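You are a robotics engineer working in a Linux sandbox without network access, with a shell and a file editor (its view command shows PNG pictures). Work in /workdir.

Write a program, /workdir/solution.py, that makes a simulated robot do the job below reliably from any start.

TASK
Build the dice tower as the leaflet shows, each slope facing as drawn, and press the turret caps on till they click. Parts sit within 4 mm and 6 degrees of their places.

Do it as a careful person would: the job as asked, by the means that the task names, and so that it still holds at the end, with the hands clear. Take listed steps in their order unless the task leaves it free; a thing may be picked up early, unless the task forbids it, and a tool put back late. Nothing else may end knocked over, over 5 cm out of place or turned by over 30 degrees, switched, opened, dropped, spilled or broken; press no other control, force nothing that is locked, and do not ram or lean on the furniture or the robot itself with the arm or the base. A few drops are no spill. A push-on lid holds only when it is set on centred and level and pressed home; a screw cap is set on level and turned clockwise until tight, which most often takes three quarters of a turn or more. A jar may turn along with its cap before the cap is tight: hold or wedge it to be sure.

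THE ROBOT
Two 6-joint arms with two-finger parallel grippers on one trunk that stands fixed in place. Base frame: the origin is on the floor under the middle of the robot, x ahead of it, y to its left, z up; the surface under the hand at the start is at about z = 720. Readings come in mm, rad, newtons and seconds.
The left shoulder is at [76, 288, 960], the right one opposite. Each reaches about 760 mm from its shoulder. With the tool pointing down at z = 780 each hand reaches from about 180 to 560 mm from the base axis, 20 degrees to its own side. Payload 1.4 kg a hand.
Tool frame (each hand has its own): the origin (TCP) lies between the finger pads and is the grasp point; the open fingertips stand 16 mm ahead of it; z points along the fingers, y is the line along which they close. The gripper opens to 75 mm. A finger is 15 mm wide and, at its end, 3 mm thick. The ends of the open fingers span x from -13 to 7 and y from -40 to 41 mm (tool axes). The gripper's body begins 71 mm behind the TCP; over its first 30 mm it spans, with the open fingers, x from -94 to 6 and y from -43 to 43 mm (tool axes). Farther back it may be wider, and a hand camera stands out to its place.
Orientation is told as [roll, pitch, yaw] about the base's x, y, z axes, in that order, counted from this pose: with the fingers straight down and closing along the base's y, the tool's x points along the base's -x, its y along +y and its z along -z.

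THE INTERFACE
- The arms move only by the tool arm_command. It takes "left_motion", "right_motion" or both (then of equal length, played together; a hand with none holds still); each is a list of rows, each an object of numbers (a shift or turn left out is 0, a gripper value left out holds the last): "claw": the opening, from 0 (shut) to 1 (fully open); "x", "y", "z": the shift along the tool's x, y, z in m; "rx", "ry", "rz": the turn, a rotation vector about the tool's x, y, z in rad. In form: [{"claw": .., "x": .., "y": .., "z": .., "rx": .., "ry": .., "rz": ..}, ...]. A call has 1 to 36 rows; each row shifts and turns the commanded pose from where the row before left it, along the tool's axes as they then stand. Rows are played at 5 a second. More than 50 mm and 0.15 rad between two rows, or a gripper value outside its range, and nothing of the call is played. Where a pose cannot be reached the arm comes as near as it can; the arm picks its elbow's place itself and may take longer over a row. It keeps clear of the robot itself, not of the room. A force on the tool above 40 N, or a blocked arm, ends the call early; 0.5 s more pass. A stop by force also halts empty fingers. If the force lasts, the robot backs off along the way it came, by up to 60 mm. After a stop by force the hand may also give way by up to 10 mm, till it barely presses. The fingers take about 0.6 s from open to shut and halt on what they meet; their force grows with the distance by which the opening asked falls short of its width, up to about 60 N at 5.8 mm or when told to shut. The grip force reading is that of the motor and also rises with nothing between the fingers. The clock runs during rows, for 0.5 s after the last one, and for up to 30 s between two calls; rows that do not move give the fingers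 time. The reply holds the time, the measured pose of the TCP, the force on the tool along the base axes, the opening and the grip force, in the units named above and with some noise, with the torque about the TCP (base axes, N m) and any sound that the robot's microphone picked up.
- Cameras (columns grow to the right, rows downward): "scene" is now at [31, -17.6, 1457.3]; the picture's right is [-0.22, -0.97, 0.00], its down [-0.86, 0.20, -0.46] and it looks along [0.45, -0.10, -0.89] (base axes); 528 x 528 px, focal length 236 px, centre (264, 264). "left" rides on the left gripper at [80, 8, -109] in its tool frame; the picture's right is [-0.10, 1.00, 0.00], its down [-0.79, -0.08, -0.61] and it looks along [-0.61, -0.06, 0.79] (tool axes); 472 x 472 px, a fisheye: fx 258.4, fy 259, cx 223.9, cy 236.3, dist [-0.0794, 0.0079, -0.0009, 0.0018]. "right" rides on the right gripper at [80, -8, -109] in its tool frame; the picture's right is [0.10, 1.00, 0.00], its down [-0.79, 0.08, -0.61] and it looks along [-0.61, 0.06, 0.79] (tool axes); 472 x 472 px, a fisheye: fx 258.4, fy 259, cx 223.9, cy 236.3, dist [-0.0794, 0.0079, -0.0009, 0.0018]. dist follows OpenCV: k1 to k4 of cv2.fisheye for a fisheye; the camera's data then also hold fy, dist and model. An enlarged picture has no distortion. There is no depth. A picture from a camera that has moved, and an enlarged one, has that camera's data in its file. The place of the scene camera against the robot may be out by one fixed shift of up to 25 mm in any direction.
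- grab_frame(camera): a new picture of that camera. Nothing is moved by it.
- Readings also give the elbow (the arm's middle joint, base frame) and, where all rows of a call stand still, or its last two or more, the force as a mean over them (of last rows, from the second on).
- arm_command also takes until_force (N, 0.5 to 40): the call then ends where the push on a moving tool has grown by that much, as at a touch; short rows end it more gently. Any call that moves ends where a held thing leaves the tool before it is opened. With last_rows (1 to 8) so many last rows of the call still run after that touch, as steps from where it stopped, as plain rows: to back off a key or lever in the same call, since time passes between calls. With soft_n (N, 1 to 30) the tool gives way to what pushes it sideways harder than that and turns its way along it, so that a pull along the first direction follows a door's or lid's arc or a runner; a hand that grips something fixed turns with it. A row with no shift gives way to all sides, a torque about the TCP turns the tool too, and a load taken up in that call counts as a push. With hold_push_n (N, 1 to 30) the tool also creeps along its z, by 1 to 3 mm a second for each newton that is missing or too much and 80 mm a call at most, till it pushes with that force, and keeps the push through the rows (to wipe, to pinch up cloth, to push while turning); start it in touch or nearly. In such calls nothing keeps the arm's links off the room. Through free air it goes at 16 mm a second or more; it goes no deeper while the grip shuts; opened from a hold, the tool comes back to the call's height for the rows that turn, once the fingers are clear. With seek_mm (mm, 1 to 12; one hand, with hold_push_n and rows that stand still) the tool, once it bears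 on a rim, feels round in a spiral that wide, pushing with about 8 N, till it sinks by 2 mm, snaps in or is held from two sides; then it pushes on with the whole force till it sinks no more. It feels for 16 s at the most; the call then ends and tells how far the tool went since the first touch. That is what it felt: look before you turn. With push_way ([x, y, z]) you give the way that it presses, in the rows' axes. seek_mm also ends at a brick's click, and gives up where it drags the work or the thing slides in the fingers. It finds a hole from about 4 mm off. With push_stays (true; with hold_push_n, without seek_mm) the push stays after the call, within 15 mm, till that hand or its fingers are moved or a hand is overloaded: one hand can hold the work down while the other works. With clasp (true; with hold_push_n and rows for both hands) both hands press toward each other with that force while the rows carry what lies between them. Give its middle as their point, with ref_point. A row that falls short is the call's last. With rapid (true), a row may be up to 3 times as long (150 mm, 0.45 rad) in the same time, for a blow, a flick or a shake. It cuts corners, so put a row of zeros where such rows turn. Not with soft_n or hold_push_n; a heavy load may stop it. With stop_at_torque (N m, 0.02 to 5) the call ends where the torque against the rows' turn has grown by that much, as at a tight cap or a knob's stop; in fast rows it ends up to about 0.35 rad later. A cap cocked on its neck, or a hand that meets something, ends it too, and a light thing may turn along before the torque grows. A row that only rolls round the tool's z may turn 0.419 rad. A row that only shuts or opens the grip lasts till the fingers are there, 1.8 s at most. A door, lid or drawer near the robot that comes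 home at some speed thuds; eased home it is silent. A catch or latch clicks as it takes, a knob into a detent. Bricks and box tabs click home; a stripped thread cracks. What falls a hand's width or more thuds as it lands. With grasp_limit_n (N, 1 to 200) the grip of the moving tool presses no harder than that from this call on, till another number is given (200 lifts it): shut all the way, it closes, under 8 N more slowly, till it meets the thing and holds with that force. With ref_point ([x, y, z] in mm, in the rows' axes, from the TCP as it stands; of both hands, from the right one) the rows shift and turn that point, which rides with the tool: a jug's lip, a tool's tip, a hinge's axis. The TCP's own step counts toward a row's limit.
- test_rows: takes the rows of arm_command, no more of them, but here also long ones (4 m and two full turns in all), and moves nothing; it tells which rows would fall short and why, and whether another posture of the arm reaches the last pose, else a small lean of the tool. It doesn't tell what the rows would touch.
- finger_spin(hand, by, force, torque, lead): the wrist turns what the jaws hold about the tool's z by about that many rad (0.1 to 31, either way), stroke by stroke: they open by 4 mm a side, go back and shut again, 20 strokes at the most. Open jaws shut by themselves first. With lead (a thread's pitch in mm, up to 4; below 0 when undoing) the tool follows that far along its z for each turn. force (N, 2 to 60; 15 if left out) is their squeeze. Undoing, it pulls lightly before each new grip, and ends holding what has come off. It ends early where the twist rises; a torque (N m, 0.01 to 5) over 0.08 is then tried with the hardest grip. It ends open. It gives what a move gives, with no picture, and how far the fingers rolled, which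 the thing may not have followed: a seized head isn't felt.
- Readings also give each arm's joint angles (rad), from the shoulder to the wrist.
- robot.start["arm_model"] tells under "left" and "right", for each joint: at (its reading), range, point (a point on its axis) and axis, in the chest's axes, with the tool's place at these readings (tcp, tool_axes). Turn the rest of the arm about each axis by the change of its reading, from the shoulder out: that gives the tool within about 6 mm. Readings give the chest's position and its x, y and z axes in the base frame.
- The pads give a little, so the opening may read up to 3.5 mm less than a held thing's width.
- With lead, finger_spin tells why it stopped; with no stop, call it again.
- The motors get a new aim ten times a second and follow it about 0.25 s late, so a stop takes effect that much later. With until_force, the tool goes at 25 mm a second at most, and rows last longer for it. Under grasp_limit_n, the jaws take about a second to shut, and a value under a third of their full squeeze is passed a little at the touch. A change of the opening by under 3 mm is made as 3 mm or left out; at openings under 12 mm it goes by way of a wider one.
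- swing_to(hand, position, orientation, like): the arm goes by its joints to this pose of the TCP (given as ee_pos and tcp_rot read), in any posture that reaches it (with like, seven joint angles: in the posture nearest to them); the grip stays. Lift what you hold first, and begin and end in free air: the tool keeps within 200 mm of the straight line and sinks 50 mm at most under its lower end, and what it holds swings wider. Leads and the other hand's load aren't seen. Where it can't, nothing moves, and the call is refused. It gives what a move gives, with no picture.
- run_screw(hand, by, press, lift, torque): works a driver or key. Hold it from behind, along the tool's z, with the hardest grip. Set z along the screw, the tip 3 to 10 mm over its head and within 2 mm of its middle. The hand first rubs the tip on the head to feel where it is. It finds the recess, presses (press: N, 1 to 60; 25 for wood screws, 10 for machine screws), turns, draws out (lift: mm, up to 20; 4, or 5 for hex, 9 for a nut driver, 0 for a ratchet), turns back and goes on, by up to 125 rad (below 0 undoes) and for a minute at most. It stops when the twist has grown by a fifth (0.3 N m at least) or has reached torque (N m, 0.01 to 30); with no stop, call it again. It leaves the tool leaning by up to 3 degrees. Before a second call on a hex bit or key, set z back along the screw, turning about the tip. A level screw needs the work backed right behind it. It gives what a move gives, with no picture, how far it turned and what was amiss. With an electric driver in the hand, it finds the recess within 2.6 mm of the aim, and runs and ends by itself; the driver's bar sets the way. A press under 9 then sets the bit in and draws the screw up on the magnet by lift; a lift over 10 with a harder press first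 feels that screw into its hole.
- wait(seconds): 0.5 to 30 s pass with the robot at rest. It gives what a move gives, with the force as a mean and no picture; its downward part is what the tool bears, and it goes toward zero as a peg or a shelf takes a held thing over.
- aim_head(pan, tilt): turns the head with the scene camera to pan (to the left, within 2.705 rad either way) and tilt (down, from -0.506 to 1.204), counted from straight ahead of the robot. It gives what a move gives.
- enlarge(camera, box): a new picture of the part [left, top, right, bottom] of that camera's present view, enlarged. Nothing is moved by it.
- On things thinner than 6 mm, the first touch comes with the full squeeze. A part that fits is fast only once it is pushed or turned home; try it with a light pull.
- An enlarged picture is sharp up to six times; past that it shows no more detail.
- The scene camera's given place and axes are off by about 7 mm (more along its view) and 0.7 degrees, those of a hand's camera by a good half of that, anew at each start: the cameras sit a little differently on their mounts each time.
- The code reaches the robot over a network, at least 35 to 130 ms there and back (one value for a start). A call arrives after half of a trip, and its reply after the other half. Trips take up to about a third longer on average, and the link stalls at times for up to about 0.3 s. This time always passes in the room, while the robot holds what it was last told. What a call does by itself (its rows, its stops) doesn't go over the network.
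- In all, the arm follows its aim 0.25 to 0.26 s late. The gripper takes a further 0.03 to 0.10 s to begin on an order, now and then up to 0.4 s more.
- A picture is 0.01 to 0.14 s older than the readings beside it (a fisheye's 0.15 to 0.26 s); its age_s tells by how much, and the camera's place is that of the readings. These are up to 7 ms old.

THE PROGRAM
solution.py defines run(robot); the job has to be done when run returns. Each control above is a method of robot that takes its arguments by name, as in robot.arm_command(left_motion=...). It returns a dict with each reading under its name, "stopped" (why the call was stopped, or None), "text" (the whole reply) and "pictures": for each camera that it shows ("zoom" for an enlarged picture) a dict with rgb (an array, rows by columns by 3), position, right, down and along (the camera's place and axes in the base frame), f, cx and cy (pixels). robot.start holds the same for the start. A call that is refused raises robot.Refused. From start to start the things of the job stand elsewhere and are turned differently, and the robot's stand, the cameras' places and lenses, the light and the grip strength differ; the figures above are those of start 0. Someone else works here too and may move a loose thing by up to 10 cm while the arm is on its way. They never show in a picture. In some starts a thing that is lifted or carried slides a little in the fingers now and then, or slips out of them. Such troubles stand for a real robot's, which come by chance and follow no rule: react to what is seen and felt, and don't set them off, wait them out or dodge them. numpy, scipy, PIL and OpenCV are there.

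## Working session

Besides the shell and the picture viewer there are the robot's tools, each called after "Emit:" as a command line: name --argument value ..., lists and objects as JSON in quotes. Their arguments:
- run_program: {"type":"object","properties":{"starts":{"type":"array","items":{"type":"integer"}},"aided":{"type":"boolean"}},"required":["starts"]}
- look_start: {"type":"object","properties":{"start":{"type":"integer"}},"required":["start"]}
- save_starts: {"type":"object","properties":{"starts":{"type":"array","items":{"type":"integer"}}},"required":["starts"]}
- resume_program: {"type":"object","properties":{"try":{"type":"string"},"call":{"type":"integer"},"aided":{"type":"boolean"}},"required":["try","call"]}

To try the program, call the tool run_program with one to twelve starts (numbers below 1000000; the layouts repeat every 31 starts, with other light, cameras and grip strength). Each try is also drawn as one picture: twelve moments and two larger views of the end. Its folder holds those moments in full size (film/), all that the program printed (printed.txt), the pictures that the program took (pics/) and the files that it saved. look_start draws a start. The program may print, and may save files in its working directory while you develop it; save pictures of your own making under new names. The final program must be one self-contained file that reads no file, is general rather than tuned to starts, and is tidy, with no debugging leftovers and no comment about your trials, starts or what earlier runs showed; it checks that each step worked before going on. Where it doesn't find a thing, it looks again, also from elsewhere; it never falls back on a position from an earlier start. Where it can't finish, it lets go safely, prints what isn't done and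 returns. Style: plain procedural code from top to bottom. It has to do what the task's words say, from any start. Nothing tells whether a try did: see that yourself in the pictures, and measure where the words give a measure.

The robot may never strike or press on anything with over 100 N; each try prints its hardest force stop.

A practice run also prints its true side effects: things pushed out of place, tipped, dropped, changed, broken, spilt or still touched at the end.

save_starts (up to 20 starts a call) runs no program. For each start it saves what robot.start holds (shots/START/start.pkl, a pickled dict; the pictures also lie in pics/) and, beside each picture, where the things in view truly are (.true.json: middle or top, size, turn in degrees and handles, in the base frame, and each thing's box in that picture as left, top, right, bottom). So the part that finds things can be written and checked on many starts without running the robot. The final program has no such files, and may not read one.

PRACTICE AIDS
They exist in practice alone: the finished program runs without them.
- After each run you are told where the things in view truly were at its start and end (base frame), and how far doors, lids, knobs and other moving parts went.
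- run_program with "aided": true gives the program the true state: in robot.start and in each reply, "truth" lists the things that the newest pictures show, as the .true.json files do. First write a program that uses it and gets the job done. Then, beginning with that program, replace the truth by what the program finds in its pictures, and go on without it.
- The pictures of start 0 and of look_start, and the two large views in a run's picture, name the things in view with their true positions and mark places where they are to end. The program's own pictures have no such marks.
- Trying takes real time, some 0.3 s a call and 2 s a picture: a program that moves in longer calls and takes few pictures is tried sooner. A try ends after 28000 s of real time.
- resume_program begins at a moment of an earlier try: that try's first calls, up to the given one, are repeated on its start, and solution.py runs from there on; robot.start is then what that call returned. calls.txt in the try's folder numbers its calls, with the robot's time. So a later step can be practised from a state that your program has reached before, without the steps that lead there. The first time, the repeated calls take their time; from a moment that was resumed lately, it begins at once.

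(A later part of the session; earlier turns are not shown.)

View /workdir/v/a.png

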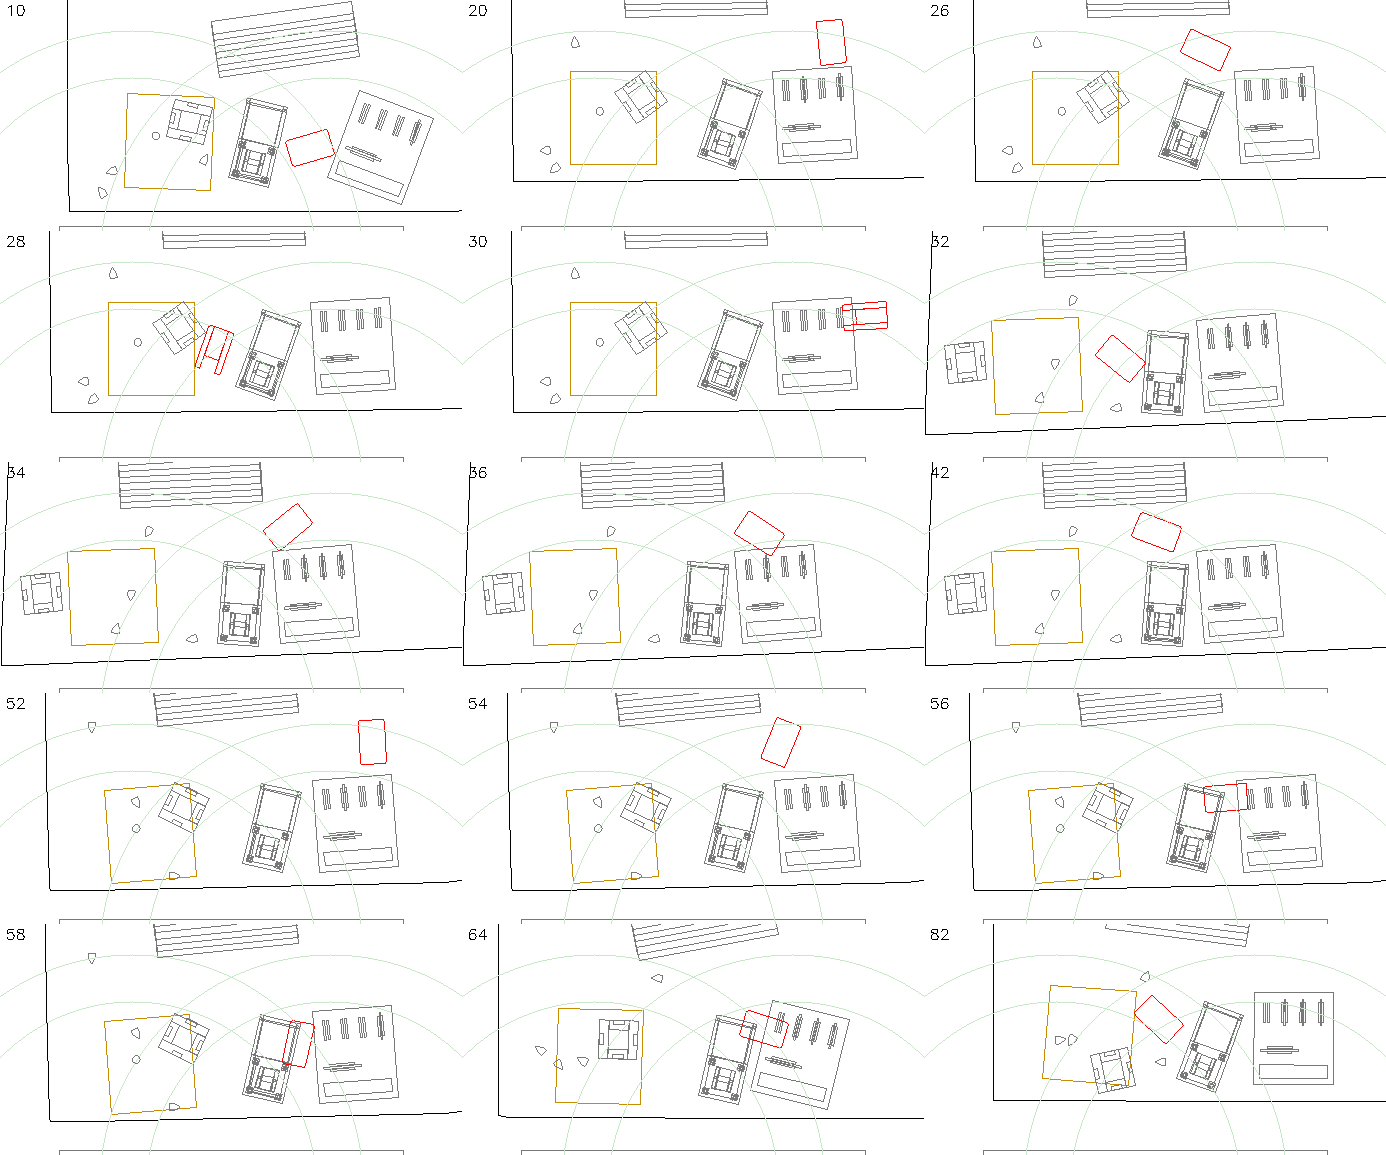

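```bash
cd /workdir; wc -l src/*.py; ls; ls tools; cat tools/build.py; cat tools/tail.py
```

```text
   101 src/0_head.py
   226 src/1_parts.py
   212 src/2_vision.py
   313 src/3_find.py
   234 src/4_arm.py
   151 src/5_room.py
   122 src/6_look.py
   250 src/7_plan.py
   222 src/8_track.py
   157 src/9a_take.py
   159 src/9b_flat.py
   205 src/9c_build.py
   183 src/9d_job.py
  2535 total
dev
pics
runs
shots
solution.py
src
start0
tools
v
basep.py
body.py
build.py
cal.py
caps.py
desc.py
drift.py
drop.py
drop2.py
drop3.py
drop4.py
dry.py
dry2.py
dry3.py
ed.py
fall.py
fence.py
first.py
flat.py
forces.py
ins.py
lg.py
lost.py
m1.py
m2.py
m3.py
m4.py
m5.py
m6.py
meas.py
mont.py
names.py
phys.py
rp.py
rp2.py
s
seats.py
show
sol.py
t1.py
t2.py
t3.py
t4.py
t5.py
tail.py
top.py
topv.py
trial.py
tru.py
why.py
import glob,sys
def source(): return ''.join(open(f).read() for f in sorted(glob.glob('/workdir/src/[0-9]*.py')))
if __name__=='__main__':
    s=source()
    if len(sys.argv)>1: s+='\n\nMODE=%r\n'%sys.argv[1:]+open('/workdir/tools/tail.py').read().replace('#EXTRA',''.join(open('/workdir/tools/%s.py'%a[6:]).read() for a in sys.argv if a.startswith('extra=')))
    open('/workdir/solution.py','w').write(s); print(s.count('\n'),'lines')
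import pickle, time, traceback, os
OPT = dict(m.split('=') for m in MODE if '=' in m)
D = Record(n=0, t=0.0, depth=0, trace=open('trace.txt', 'w', buffering=1), states={}, last=None, t0=time.time(), readings=[])
def say(*a): D.trace.write('%4d %6.1f %s%s\n' % (D.n, D.t, ' ' * D.depth, ' '.join(str(x) for x in a)))
def fmt(v, k=1): return '[' + ' '.join('%.*f' % (k, x) for x in np.ravel(v)) + ']'
class Logged:
    def __init__(self, robot): self.robot = robot; self.start = robot.start; self.Refused = robot.Refused
    def __getattr__(self, name):
        def call(**kw):
            r = getattr(self.robot, name)(**kw); D.n += 1
            if 'time' in r:
                D.t = r['time']; D.last = r
                D.readings.append((D.n, name, {k: v for k, v in r.items() if k not in ('pictures', 'text', 'truth')}, [a.aim for a in getattr(world, 'arms', [])]))
                odd = {k: v for k, v in r.items() if not k.startswith(('left', 'right', 'chest', 'head', 'time', 'text', 'pictures', 'truth', 'stops')) and v is not None}
                odd.update({i: l for i, l in enumerate(r['text'].split('\n')) if not l.startswith(('left_', 'right_', 'chest', 'head', 'time')) and 'joints allow' not in l and 'so far' not in l and l.strip() and l not in getattr(D, 'told', ())})
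                D.told = getattr(D, 'told', set()) | {l for l in odd.values() if isinstance(l, str) and not any(w in l for w in ('click', 'thud', 'sound', 'stop'))}
                if odd: say('!!', str(odd)[:200])
            if r.get('truth'): D.truth = r['truth']; D.readings.append((D.n, 'truth', D.truth, None))
            return r
        return call
def state(*extra):
    return pickle.dumps((D.n, {k: v for k, v in world.__dict__.items() if k not in ('robot', 'lenses', 'grasps')}, extra))
def flat(x):
    if isinstance(x, Record): return ('R', {k: flat(v) for k, v in x.__dict__.items()}, id(x))
    if isinstance(x, (list, tuple)): return ('L' if isinstance(x, list) else 'T', [flat(v) for v in x])
    return ('V', x)
def unflat(x, seen):
    if x[0] == 'R':
        if x[2] not in seen: seen[x[2]] = Record(); seen[x[2]].__dict__.update({k: unflat(v, seen) for k, v in x[1].items()})
        return seen[x[2]]
    if x[0] in 'LT': return (list if x[0] == 'L' else tuple)(unflat(v, seen) for v in x[1])
    return x[1]
def snap(name, args):
    w = Record(**{k: v for k, v in world.__dict__.items() if k not in ('robot', 'lenses', 'grasps')})
    with open('states.pkl', 'ab') as f: pickle.dump((D.n, D.t, name, getattr(D, 'step', -1), flat([w, list(args)])), f)
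def brief(x):
    if isinstance(x, Record):
        if hasattr(x, 'side'): return x.name
        if hasattr(x, 'failures'): return '%s@%s' % (x.kind, fmt([*x.pose[:3, 3], np.degrees(heading(x.pose)), np.degrees(np.arccos(min(x.pose[2, 2], 1)))], 0))
        if hasattr(x, 'entries'): return 'step%d' % [i for i, s in enumerate(STEPS) if s.kind == x.kind and np.allclose(s.seat, x.seat)][0]
        if hasattr(x, 'aside'): return 'place%s' % fmt([*x.pose[:3, 3], np.degrees(heading(x.pose))], 0)
        if hasattr(x, 'width'): return 'grasp%s' % fmt([*moved(x.pose, (0, 0, PAD)), x.width], 0)
        return ''
    if isinstance(x, np.ndarray) and x.shape == (4, 4): return 'T%s' % fmt([*x[:3, 3], np.degrees(np.arccos(np.clip(-x[2, 2], -1, 1)))], 0)
    if isinstance(x, (float, np.floating)): return '%.2f' % x
    if isinstance(x, (bool, np.bool_, int, str)): return str(x)
    if isinstance(x, tuple): return ' '.join(brief(v) for v in x)
    return ''
def hook(name, before=True, after=None, keep=False):
    inner = globals()[name]
    def outer(*a, **k):
        if name == 'do_step': D.step = STEPS.index(open_steps()[0])
        if keep: snap(name, a)
        if before: say(name, brief(a), D.step if name == 'do_step' else '')
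        D.depth += 1; t0 = time.process_time(); n0 = D.n; p0 = [x.pose.copy() for x in a if hasattr(x, 'failures')]
        try: r = inner(*a, **k)
        except (Trouble, Replan, ValueError) as e:
            if not hasattr(e, 'told'): e.told = True; say('RAISE', name, repr(e), traceback.format_exc() if isinstance(e, ValueError) else '')
            raise
        finally: D.depth -= 1
        told = after and after(r, a, Record(cpu=time.process_time() - t0, calls=D.n - n0, p0=p0))
        if told not in (None, ''): say('=', name, told)
        return r
    globals()[name] = outer
def change(a, b): s = to_step(inverse(a) @ b); return fmt(b[:3, 3] - a[:3, 3]) + fmt(np.degrees(a[:3, :3] @ s[3:]))
for name in ('take', 'set_down', 'build_in', 'survey', 'back_off', 'hunt', 'look_closely', 'put_back', 'find_tower', 'let_go', 'post_watch', 'hover_at', 'first_survey'): hook(name, keep=name in ('survey', 'post_watch', 'hunt', 'look_closely', 'drag', 'check_seat'))
hook('do_step', keep=True)
hook('check_seat', True, lambda r, a, i: '%s %s' % (r, D.fit), True)
hook('plan_hop', False, lambda r, a, i: 'None ' + brief(a[0]) if r is None else brief((r.arm, Record(pose=inverse(a[0].pose) @ r.tools[0], width=r.width), r.tools[0], r.place, r.tools[1], len(r.tools) // 2)) + ' q' + fmt(joints_for(r.arm, r.tools[0]), 2) + fmt(joints_for(r.arm, r.tools[1]), 2) + ' cpu %.1f' % i.cpu, True)
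hook('line_up', False, lambda r, a, i: '%.2f in %d' % (r, i.calls))
hook('lower_to', True, lambda r, a, i: '%s h %.1f' % (r, height_over(a[1], a[0].held)))
hook('push_on', False, lambda r, a, i: fmt(a[1]) + ' z %.1f F' % hand_pose(a[0])[2, 3] + fmt(D.last[a[0].name + '_contact_force']) + (' h %.1f' % height_over(open_steps()[0], a[0].held) if a[0].held else ''))
hook('enter', False, lambda r, a, i: '%s h %.1f' % (r, height_over(a[1], a[0].held)))
_jiggle = jiggle
def jiggle(arm, step, down, aside, *more):
    c = KINDS[step.kind].model.corners; h = height_over(step, arm.held); _jiggle(arm, step, down, aside, *more)
    say('= jiggle', down, aside, 'h %.1f -> %.1f top %.1f' % (h, height_over(step, arm.held), height_over(step, arm.held, c[c[:, 2] == 0])), 'off', fmt((inverse(entry_pose(step, arm.held, 0)) @ arm.held.pose)[:2, 3]))
hook('set_fingers', False, lambda r, a, i: '%.1f -> %.1f' % (a[1], a[0].gap))
hook('route', False, lambda r, a, i: '%s %d cpu %.1f' % (a[0].name, len(r), i.cpu))
hook('sight_base', False, lambda r, a, i: bool(r))
hook('calibrate_arms', False, lambda r, a, i: ' '.join(fmt(x.offsets * 1e3, 0) for x in world.arms))
hook('search_table', False, lambda r, a, i: ' '.join(brief(t) for t in loose_parts()) + ' cpu %.1f' % i.cpu)
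_identify, _fit, _follow = identify, fit, follow
def identify(*a, **k):
    r = _identify(*a, **k); D.q = getattr(D, 'q', [])[-1:] + [r[1]]; return r
def fit(views, bodies, *a, **k):
    _fit(views, bodies, *a, **k); D.fit = ' '.join('%.0f/%d' % (b.agree * 100, b.count) for b in bodies)
def follow(arm, path, *a, **k):
    r = _follow(arm, path, *a, **k)
    if OPT.get('moves'): say('.', arm.name, len(path), 'miss', fmt(hand_pose(arm)[:3, 3] - tool_pose(arm, np.array(path[-1]))[:3, 3]), fmt((joints_now(arm) - path[-1]) * 1e3, 0))
    return r
NAMES = {'dice tower base':'base','dice ramp':'ramp','dice chute':'chute','corner post':'post','wall panel':'wall','window panel':'window','gate panel':'gate','tower crown':'crown','end fence':'fence','turret cap':'cap'}
def vs_truth(part):
    c = [np.array(t['centre']) for t in getattr(D, 'truth', []) if NAMES.get(t.get('name')) == part.kind and 'centre' in t]
    return ' vs truth ' + fmt(min((middle_of(part) - x for x in c), key=length)) if c else ''
hook('look_at_part', False, lambda r, a, i: '%s q %.2f %s tilt %.1f' % (r, D.q[-1], change(i.p0[0], a[1].pose), np.degrees(np.arccos(min(a[1].pose[2, 2], 1)))) + vs_truth(a[1]), True)
hook('find_in_fingers', False, lambda r, a, i: '%s q %.2f grip %s' % (r, D.q[-1], fmt(to_step(a[0].grip) * (1, 1, 1, 57.3, 57.3, 57.3))) + vs_truth(a[0].held), True)
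hook('allow_for_sliding', False, lambda r, a, i: 'SLID ' + change(i.p0[0], a[1].pose) if length(i.p0[0][:3, 3] - a[1].pose[:3, 3]) > 1 else '')
hook('look_at_work', False, lambda r, a, i: '%s d %s in base %s cpu %.1f' % (D.fit, change(i.p0[0], a[1].pose), fmt(to_step(inverse(the_base().pose) @ a[1].pose) * (1, 1, 1, 57.3, 57.3, 57.3)), i.cpu) + vs_truth(a[1]), True)
_run, _open_steps, _persist, _set_up, _get_bearings = run, open_steps, persist, set_up, get_bearings
D.order = eval('list(%s)' % OPT.get('steps', 'range(17)'))
def open_steps():
    left = _open_steps(); return [STEPS[k] for k in D.order if STEPS[k] in left]
def persist():
    try: _persist()
    except Trouble as e:
        if not OPT.get('skip') or open_steps()[0].kind not in ('fence', 'cap', *PANELS): raise
        print('skipping', e); D.order.remove(STEPS.index(open_steps()[0]))
        for arm in world.arms: withdraw(arm)
def resumed(robot):
    folder, n = OPT['resume'].split(':'); folder = '/workdir/runs/' + folder
    world.lenses = pickle.load(open(folder + '/lenses.pkl', 'rb')); world.grasps = {kind: grasps_of(kind) for kind in HOLDS}; world.robot = robot
    with open(folder + '/states.pkl', 'rb') as f:
        while True:
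            s = pickle.load(f)
            if s[0] == int(n) and s[2] == 'do_step': break
    world.__dict__.update(unflat(s[4], {})[0].__dict__); D.n, D.t = s[0], s[1]
    for part in built_in(): part.step = min(STEPS, key=lambda k: (k.kind != part.kind, length(k.seat[:3, 3] - part.seat[:3, 3])))
def set_up(robot):
    (resumed if 'resume' in OPT else _set_up)(robot); pickle.dump(world.lenses, open('lenses.pkl', 'wb'))
def get_bearings():
    if 'resume' not in OPT: _get_bearings()
#EXTRA
def run(robot):
    try: _run(Logged(robot))
    except Exception: print(traceback.format_exc()[-700:]); say(traceback.format_exc())
    finally:
        pickle.dump(D.readings, open('readings.pkl', 'wb')); print('calls', D.n, 'sim', D.t, 'real %.0f cpu %.0f' % (time.time() - D.t0, time.process_time()))
```

```bash
cd /workdir; cat src/9b_flat.py; cat src/9d_job.py
```

```text
# ---------------------------------------------------------------- standing a fallen panel up
# A panel is wider than the fingers open, so one that lies flat is dragged to a board's edge and tipped up against it.

TIPS = np.array([0, 0, 16.0])
FACE = np.array(list(product(np.linspace(-40, 40, 9), [0], np.linspace(0, 133, 14))))
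PRESSES = (spins(24)[:, None] @ DOWN @ turn(Y, np.arange(-0.9, 0.9, 0.15)) @ shift(*-TIPS)).reshape(-1, 4, 4)


def can_pass(arm, tools, gap, part):
    """Whether an arm can go through these poses of the tool without touching anything but the part and the table."""
    joints, things = joints_for(arm, tools), [thing for thing in world.things if thing is not part]
    return (leeway(arm, joints).min() > 0.06 and moved(tools, HAND_OUTLINE[3:, :3])[..., 2].min() > TABLE + BOARD
            and clearance(arm, joints, gap, things, floor=False).min() > 3)


def press_for(part, start, end):
    """An arm and the tool's poses at both ends, for dragging a lying panel from one shift to another; or None."""
    spots = np.linspace(start, end, 9) + middle_of(part) + 2 * UP
    ways = np.array([shift(*spot) for spot in spots]) @ PRESSES[:, None]
    options = [(min(leeway(arm, joints_for(arm, tools)).min(), 0.5) - tools[0, 2, 2], arm, tools)
               for arm, tools in product(world.arms, ways)]
    for _, arm, tools in sorted(options, key=lambda option: -option[0]):
        if can_pass(arm, np.r_[tools, lifted(tools[[0, -1]], 50)], 20, part):
            return arm, tools[0], tools[-1]
    return None


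def can_slide(part, start, end):
    """Whether a lying panel gets ever freer of things, boards and the table's edge from one shift to another."""
    points = (moved(part.pose, FACE) + np.linspace(start, end, 16)[:, None]) * (1, 1, 0) + (TABLE + 14) * UP
    crowded = distances(points, [thing for thing in world.things if thing is not part], 10) < 5
    hindered = np.array([crowded, ground(points, 2) > TABLE, depth_inside(world.table, points) < 0]).sum(2)
    return not hindered[:, -1].any() and (hindered <= 1.2 * np.minimum.accumulate(hindered, 1)).all()


def drag(part, arm, start, end):
    """Bears on a lying panel with the fingertips, and slides it by taking the tool from one pose to another."""
    set_fingers(arm, 20)
    travel_to(arm, lifted(start, 50))
    aim_afresh(arm)
    sight_for_taking(arm, part, part.pose, ((4, 4, 3), 3))
    glide(arm, lifted(start, 5))
    glide(arm, lifted(start, -2), 4, free=False)
    path = np.array(line(arm, end, 7))
    follow(arm, path, strain(arm, path, 1.5 * unit(end[:3, 3] - start[:3, 3]) - 3.5 * UP, TIPS), free=False)
    part.pose = settled(part.kind, end @ inverse(start) @ part.pose, 18)
    let_go(arm, 50)


def tipping(foot, size, side, angle=0.0):
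    """The tool's pose with the pad on one side against the outer edge of a panel that has risen by an angle."""
    edge = foot @ shift(3 + (size - 3) * np.cos(angle), 0, size * np.sin(angle))
    return edge @ turn(Y, 0.17 - 0.85 * angle) @ turn(Z, side * np.pi / 2) @ DOWN @ shift(0, 20 * side) @ shift(*-TIPS)


def foot_of(part, stop):
    """The frame on the table at that edge of a lying panel which faces a stop, and the panel's size along its x."""
    sides = shift(*middle_of(part)[:2], TABLE) @ turn(Z, heading(part.pose)) @ spins(4)
    k = (sides[:, :3, 0] @ stop[:3, 0]).argmax()
    size = np.ptp(FACE, axis=0)[2 * (k % 2)]
    return sides[k] @ shift(-size / 2), size


def stations_for(part):
    """Where a lying panel can be tipped up. stop: a frame at a board's edge, with x pointing off the board;
    way: the shift that brings the panel to touch it."""
    things = [thing for thing in world.things if thing is not part]
    for board in world.boards:
        rim = board[ConvexHull(board).vertices]
        for corner, side in zip(rim, np.roll(rim, -1, 0) - rim):
            for along in np.arange(50, length(side) - 45, 20):
                stop = shift(*corner, TABLE) @ turn(Z, np.arctan2(-side[0], side[1])) @ shift(0, along)
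                foot, size = foot_of(part, stop)
                off = moved(inverse(stop) @ part.pose, FACE)[:, 0].min(), (inverse(stop) @ foot)[1, 3], middle_of(part)[2] - TABLE - 2
                lying = moved(inverse(foot) @ part.pose, FACE) * (1, 1, 0)
                if distances(moved(lifted(stop, 14) @ turn(Y, np.arange(-1.6, 0.1, 0.2)), lying), things, 10).min() < 5:
                    continue
                for arm, finger in product(world.arms, SIGNS):
                    way = -stop[:3, :3] @ off
                    tools = np.array([tipping(shift(*way[:2]) @ foot, size + 5, finger)]
                                     + [tipping(stop, size, finger, angle) for angle in np.linspace(0, 1.65, 9)])
                    if can_pass(arm, np.r_[tools, lifted(tools[[0, -1]], 50)], 40, part):
                        yield Record(arm=arm, finger=finger, board=board, stop=stop, way=way)


def push_to_stop(part, station, pad):
    """Pushes a lying panel square against a stop; gives the frame at its foot as felt, and its size.

    The fingertip wags sideways as it pushes, or else it would stick on the table.
    """
    arm, (foot, size) = station.arm, foot_of(part, station.stop)
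    start, stop = tipping(foot, size + 5, station.finger), station.stop @ shift(0, (inverse(station.stop) @ foot)[1, 3])
    glide(arm, lifted(start, 7))
    line_up(arm, lifted(start, 6), pad, np.diag([1, 1, 1, 60, 60, 40]), 2)
    glide(arm, lifted(start, -3), 4, free=False)
    height, step = moved(hand_pose(arm), pad)[2] - TABLE, to_step(inverse(foot) @ stop)
    feet, in_foot = [foot @ from_step(step * share) for share in eased(10)], inverse(foot) @ part.pose
    for _ in range(4):
        feet = np.array(feet + [stop @ shift(0, y) for y in (4, 4, -4, -4, 3, 3, -2, -2, 0)])
        path = joints_for(arm, lifted(tipping(feet, size, station.finger), height))
        follow(arm, path, strain(arm, path, -2.3 * feet[:, None, :3, 0] - 0.5 * UP, pad)[:, 0], free=False)
        gained = size - moved(inverse(stop) @ hand_pose(arm), pad)[0]
        feet, stop = [], stop @ shift(-gained)
        if gained < 3:
            break
    part.pose = stop @ in_foot
    return lifted(stop, height), size


def tip_up(part, station):
    """Squeezes a lying panel between a pad and a board's edge, swings it up, and leaves it standing once it is upright.

    The board lies loose, so the squeeze grows only as it comes to bear on the table.
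    """
    arm, pad = station.arm, TIPS - (0, 20 * station.finger, 0)
    set_fingers(arm, 40)
    travel_to(arm, lifted(tipping(*foot_of(part, station.stop), station.finger), 50))
    aim_afresh(arm)
    sight_for_taking(arm, part, part.pose, ((4, 4, 3), 3))
    stop, size = push_to_stop(part, station, pad)
    in_stop, angle = inverse(stop) @ part.pose, 0.0
    for goal in (1.3, 1.59, 1.59):
        angles = angle + (goal - angle) * eased(int(abs(goal - angle) * 20) + 2)
        path = joints_for(arm, np.array([tipping(stop, size, station.finger, angle) for angle in angles]))
        forces = -2.6 / np.cos(1.1 * angles).clip(0.4)[:, None, None] * (stop @ turn(Y, -angles))[:, None, :3, 0]
        follow(arm, path, strain(arm, path, forces, pad)[:, 0], free=False)
        top = moved(hand_pose(arm), pad)
        part.pose = shift(*top - stop[:3, 3]) @ stop @ turn(Y, -goal) @ shift(-size) @ in_stop
        if not find_again(hand_view(arm, moved(part.pose, FACE), 25), part, 3, 4, 0.5, 1):
            raise Trouble(f"the {part.kind} has slipped off the finger")
        foot = moved(inverse(stop) @ part.pose @ inverse(in_stop), (0, 0, 3))
        stop = stop @ shift(foot[0])
        x, _, z = moved(inverse(stop), top)
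        angle = np.arctan2(z, x - 3)
        say('angle', np.degrees(angle), fmt(foot), vs_truth(part))
    station.board += station.stop[:2, 0] * (inverse(station.stop) @ stop)[0, 3]
    let_go(arm, 50)


def stand_up(part):
    """Makes the next move toward having a fallen panel stand; tells whether there is one."""
    stations, here = list(stations_for(part)), np.zeros(3)
    for station in stations:
        if length(station.way) < 14 and abs(station.way[2]) < 2.5:
            park(other(station.arm))
            tip_up(part, station)
            return True
    ways = [(via, station.way) for station in stations
            for via in [station.way, *station.way * (0.5, 0.5, 1) + world.dice.normal(size=(60, 3)) * (110, 110, 0)]]
    for via, end in sorted(ways, key=lambda way: length(way[0]) + length(way[1] - way[0]) + 100 * (way[0] is not way[1])):
        if can_slide(part, here, via) and can_slide(part, via, end) and press_for(part, via, end):
            press = press_for(part, here, via)
            if press:
                park(other(press[0]))
                drag(part, *press)
                return True
    return False


# ---------------------------------------------------------------- the job

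def hop(parts, goals):
    """Moves the first of the parts that can be taken one hop toward one of the goals; tells whether it is there."""
    for part in parts:
        holder = holder_of(part)
        if not holder and not part.sure:
            look_closely(part)
            raise Replan
        if not holder and not part.racked:
            set_pose(part, settled(part.kind, part.pose, 5))
        plan = plan_for(part, goals)
        if plan:
            break
        if holder:
            part.failures.append((world.arms.index(holder), part.home @ inverse(holder.grip)))
            put_back(holder)
            raise Replan
    else:
        for part in parts:
            part.sure = part.racked or part.kind == "base"
            if part.kind in PANELS and abs(part.pose[2, 1]) > 0.8 and stand_up(part):
                raise Replan
        raise Trouble(f"no way to take the {parts[0].kind}")
    try:
        park(other(plan.arm))
        if not holder:
            take(plan.arm, part, plan.width, plan.tools[0])
        if plan.place and plan.place.step:
            build_in(plan.arm, plan.place, plan.tools[1])
        elif plan.place:
            set_down(plan.arm, plan.place, plan.tools[1:])
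    except Trouble:
        part.failures.append((world.arms.index(plan.arm), plan.tools[0]))
        part.sure = part.racked or part.kind == "base"
        raise
    return plan.place in goals


def back_off(arm):
    """After trouble: strikes off a part that has fallen, opens the fingers unless they hold one, and rises clear."""
    if arm.held and arm.gap < EMPTY:
        part, arm.held, seat = arm.held, None, the_base().pose @ open_steps()[0].seat
        if part.kind == "base":
            set_pose(part, shift(*part.pose[:2, 3], TABLE) @ turn(Z, heading(part.pose)))
        elif length((part.pose - seat)[:2, 3]) < 6:
            part.pose, part.sure = seat, False
        else:
            world.things.remove(part)
    if arm.held:
        find_in_fingers(arm)
    elif EMPTY < arm.gap < OPEN - 10:
        set_fingers(arm, openings(arm.gap)[0])
    for _ in range(8):
        higher = lifted(hand_pose(arm), 25)
        room = clearance(arm, joints_now(arm)[None], arm.gap, obstacles(arm), arm.held)[0]
        if room > 18 or leeway(arm, joints_for(arm, higher)) < 0:
            break
        glide(arm, higher, free=False)


def building_site():
    """The best place for the base where both arms reach every seat, and the parts that are in its way."""
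    sites = np.array([shift(x, y) @ turn(Z, yaw) for x, y, yaw in product(
        (340, 360, 380, 400, 420), range(-170, 20, 20), (-0.35, -0.22, -0.08))])
    found = []
    for pose in set_on_table("base", sites):
        there = [new_thing("base", pose)]
        in_the_way = [part for part in loose_parts()
                      if distances(moved(part.pose, KINDS[part.kind].model.corners), there, 99).min() < 45]
        work = sum(10 if part.racked else 1 for part in in_the_way) + 0.7 * (not near("base", the_base().pose, pose, 20, 7))
        farthest = min(length((pose @ STEPS[-1].seat - arm.root)[:2, 3]) for arm in world.arms)
        awkward = length((pose[:2, 3] - (375, -75)) / 70) + abs(heading(pose) + 0.25) * 3 + max(farthest - 520, 0) / 40
        found.append((work + awkward, pose, in_the_way))
    if not found:
        raise Trouble("there is no level place to build on")
    return min(found, key=lambda item: item[0])[1:]


def ready_base():
    """Tells whether the base stands free on the building site; if not, makes one hop toward that."""
    base, held = the_base(), next((arm.held for arm in world.arms if arm.held), None)
    world.site, in_the_way = building_site()
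    if near("base", base.pose, world.site, 20, 7) and (held.kind == STEPS[0].kind if held else not in_the_way):
        return True
    part = held or (in_the_way + [base])[0]
    if part is base:
        hop([base], [place_at(world.site, KINDS["base"].rise)])
    else:
        places = free_places(part, 300)
        for place in places:
            place.cost += max(min(length(place.pose[:2, 3] - arm.root[:2, 3]) for arm in world.arms) - 380, 0) / 20
        hop([part], sorted(places, key=lambda place: place.cost)[:40])
    return False


def do_step():
    """One hop toward having the first open step done; tells whether it is."""
    if not built_in() and not ready_base():
        return False
    step = open_steps()[0]
    seat, parts = seat_place(step, the_base().pose), [part for part in all_of(step.kind) if not part.step]
    for part in parts:
        if not part.sure and not holder_of(part) and near(step.kind, seat.pose, part.pose, 12, 10):
            for arm in world.arms:
                join_watch(arm, part)
            if check_seat(world.arms[0], part, step):
                return True
    for arm in world.arms:
        if arm.held and arm.held.kind != step.kind:
            put_back(arm)
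    if not parts:
        hunt(step.kind)
        return False
    parts.sort(key=lambda part: (len(part.failures) // 2, length(middle_of(part) - seat.pose[:3, 3])))
    begun = [part for part in parts if holder_of(part)] + [part for part in parts if near(step.kind, seat.pose, part.pose, 40, 30)]
    return hop(begun[:1] or parts, [seat])


def persist():
    """Works at the next step till it is done, and takes stock anew after each trouble."""
    troubles, upset = 0, False
    for _ in range(36):
        try:
            if upset:
                for arm in world.arms:
                    back_off(arm)
                survey()
                upset = False
            if do_step():
                return
        except Replan:
            continue
        except (Trouble, ValueError) as trouble:
            troubles, upset = troubles + 1, True
            if troubles > 8:
                raise Trouble(trouble)
            print(f"Trying again: {trouble}.")
    raise Trouble("no progress")


def withdraw(arm):
    """Sets down what the hand still holds, and takes it clear of the tower."""
    try:
        if open_steps():
            back_off(arm)
        if arm.held:
            put_back(arm)
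        park(arm)
    except Trouble as trouble:
        print(f"The {arm.name} hand is not clear: {trouble}.")


def set_up(robot):
    world.robot, world.lenses, world.dice = robot, robot.start["pictures"], np.random.default_rng(0)
    world.arms = [new_arm("left", 1), new_arm("right", -1)]
    world.things = [new_thing(kind, shift(0, 0, TABLE)) for kind in ("mast", "trunk")]
    world.mirages, world.boards, world.clicks = [], [], 0
    world.grasps = {kind: grasps_of(kind) for kind in HOLDS}
    note(robot.start)
    for arm in world.arms:
        arm.mount = inverse(hand_pose(arm)) @ camera_pose(world.lenses[arm.name])
    for arm in world.arms:
        aim_afresh(arm)


def run(robot):
    set_up(robot)
    try:
        get_bearings()
        for _ in range(2 * len(STEPS)):
            if open_steps():
                persist()
    except Trouble as trouble:
        print(f"Stopped: {trouble}.")
    for arm in world.arms:
        withdraw(arm)
    if open_steps():
        print(f"Not built in: {', '.join(step.kind for step in open_steps())}.")
    else:
        print("The tower is built.")
```

```bash
cd /workdir; ls runs | tail -50; for d in runs/031*; do echo $d; tail -4 $d/printed.txt | cut -c1-200; done
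```

```text
023_start63
023_start65
023_start66
023_start67
023_start68
023_start69
023_start70
023_start71
023_start73
024_start4
025_start33
026_start67
027_start67
028_start67
029_start67
029_start73
030_start2
030_start45
030_start62
030_start68
030_start69
030_start71
030_start72
030_start74
030_start75
030_start77
030_start79
030_start80
031_start20
031_start21
031_start22
031_start23
031_start24
031_start25
031_start26
031_start27
031_start28
031_start29
031_start30
031_start76
032_start67
033_start67
034_start67
035_start67
036_start67
037_start67
038_start67
039_start67
040_start67
041_start67
runs/031_start20
Trying again: the left arm did not get there (stopped in row 5 (left hand): the held thing left the tool; the commanded pose is now the measured one).
The tower is built.
calls 1066 sim 1951.2 real 2797 cpu 232
runs/031_start21
Trying again: the left arm did not get there (stopped in row 7 (left hand): the held thing left the tool; the commanded pose is now the measured one).
The tower is built.
calls 988 sim 1853.0 real 2634 cpu 211
runs/031_start22
Trying again: the cap is not where it was.
The tower is built.
calls 1007 sim 1765.5 real 2691 cpu 203
runs/031_start23
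Trying again: the left arm did not get there (stopped in row 9 (left hand): the held thing left the tool; the commanded pose is now the measured one).
Trying again: the right arm did not get there (stopped in row 5 (right hand): the held thing left the tool; the commanded pose is now the measured one).
The tower is built.
calls 1284 sim 2444.6 real 3251 cpu 301
runs/031_start24
The tower is built.
calls 1098 sim 2016.1 real 2824 cpu 208
runs/031_start25
The tower is built.
calls 1214 sim 2217.4 real 3154 cpu 218
runs/031_start26
The tower is built.
calls 1029 sim 1868.5 real 2734 cpu 205
runs/031_start27
Trying again: the base is not where it was.
Stopped: no progress.
Not built in: ramp, chute, chute, post, post, post, post, wall, wall, window, gate, crown, cap, cap, cap, cap, fence.
calls 372 sim 815.2 real 1131 cpu 119
runs/031_start28
Trying again: no way to take the cap.
Stopped: no way to take the cap.
Not built in: cap, fence.
calls 961 sim 1627.4 real 2515 cpu 223
runs/031_start29
The tower is built.
calls 1007 sim 1816.3 real 2645 cpu 197
runs/031_start30
Trying again: the cap is not where it seemed to be.
Stopped: a cap is missing.
Not built in: cap, fence.
calls 1417 sim 3197.3 real 4007 cpu 661
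runs/031_start76
The tower is built.
calls 1043 sim 1876.9 real 2722 cpu 212
```

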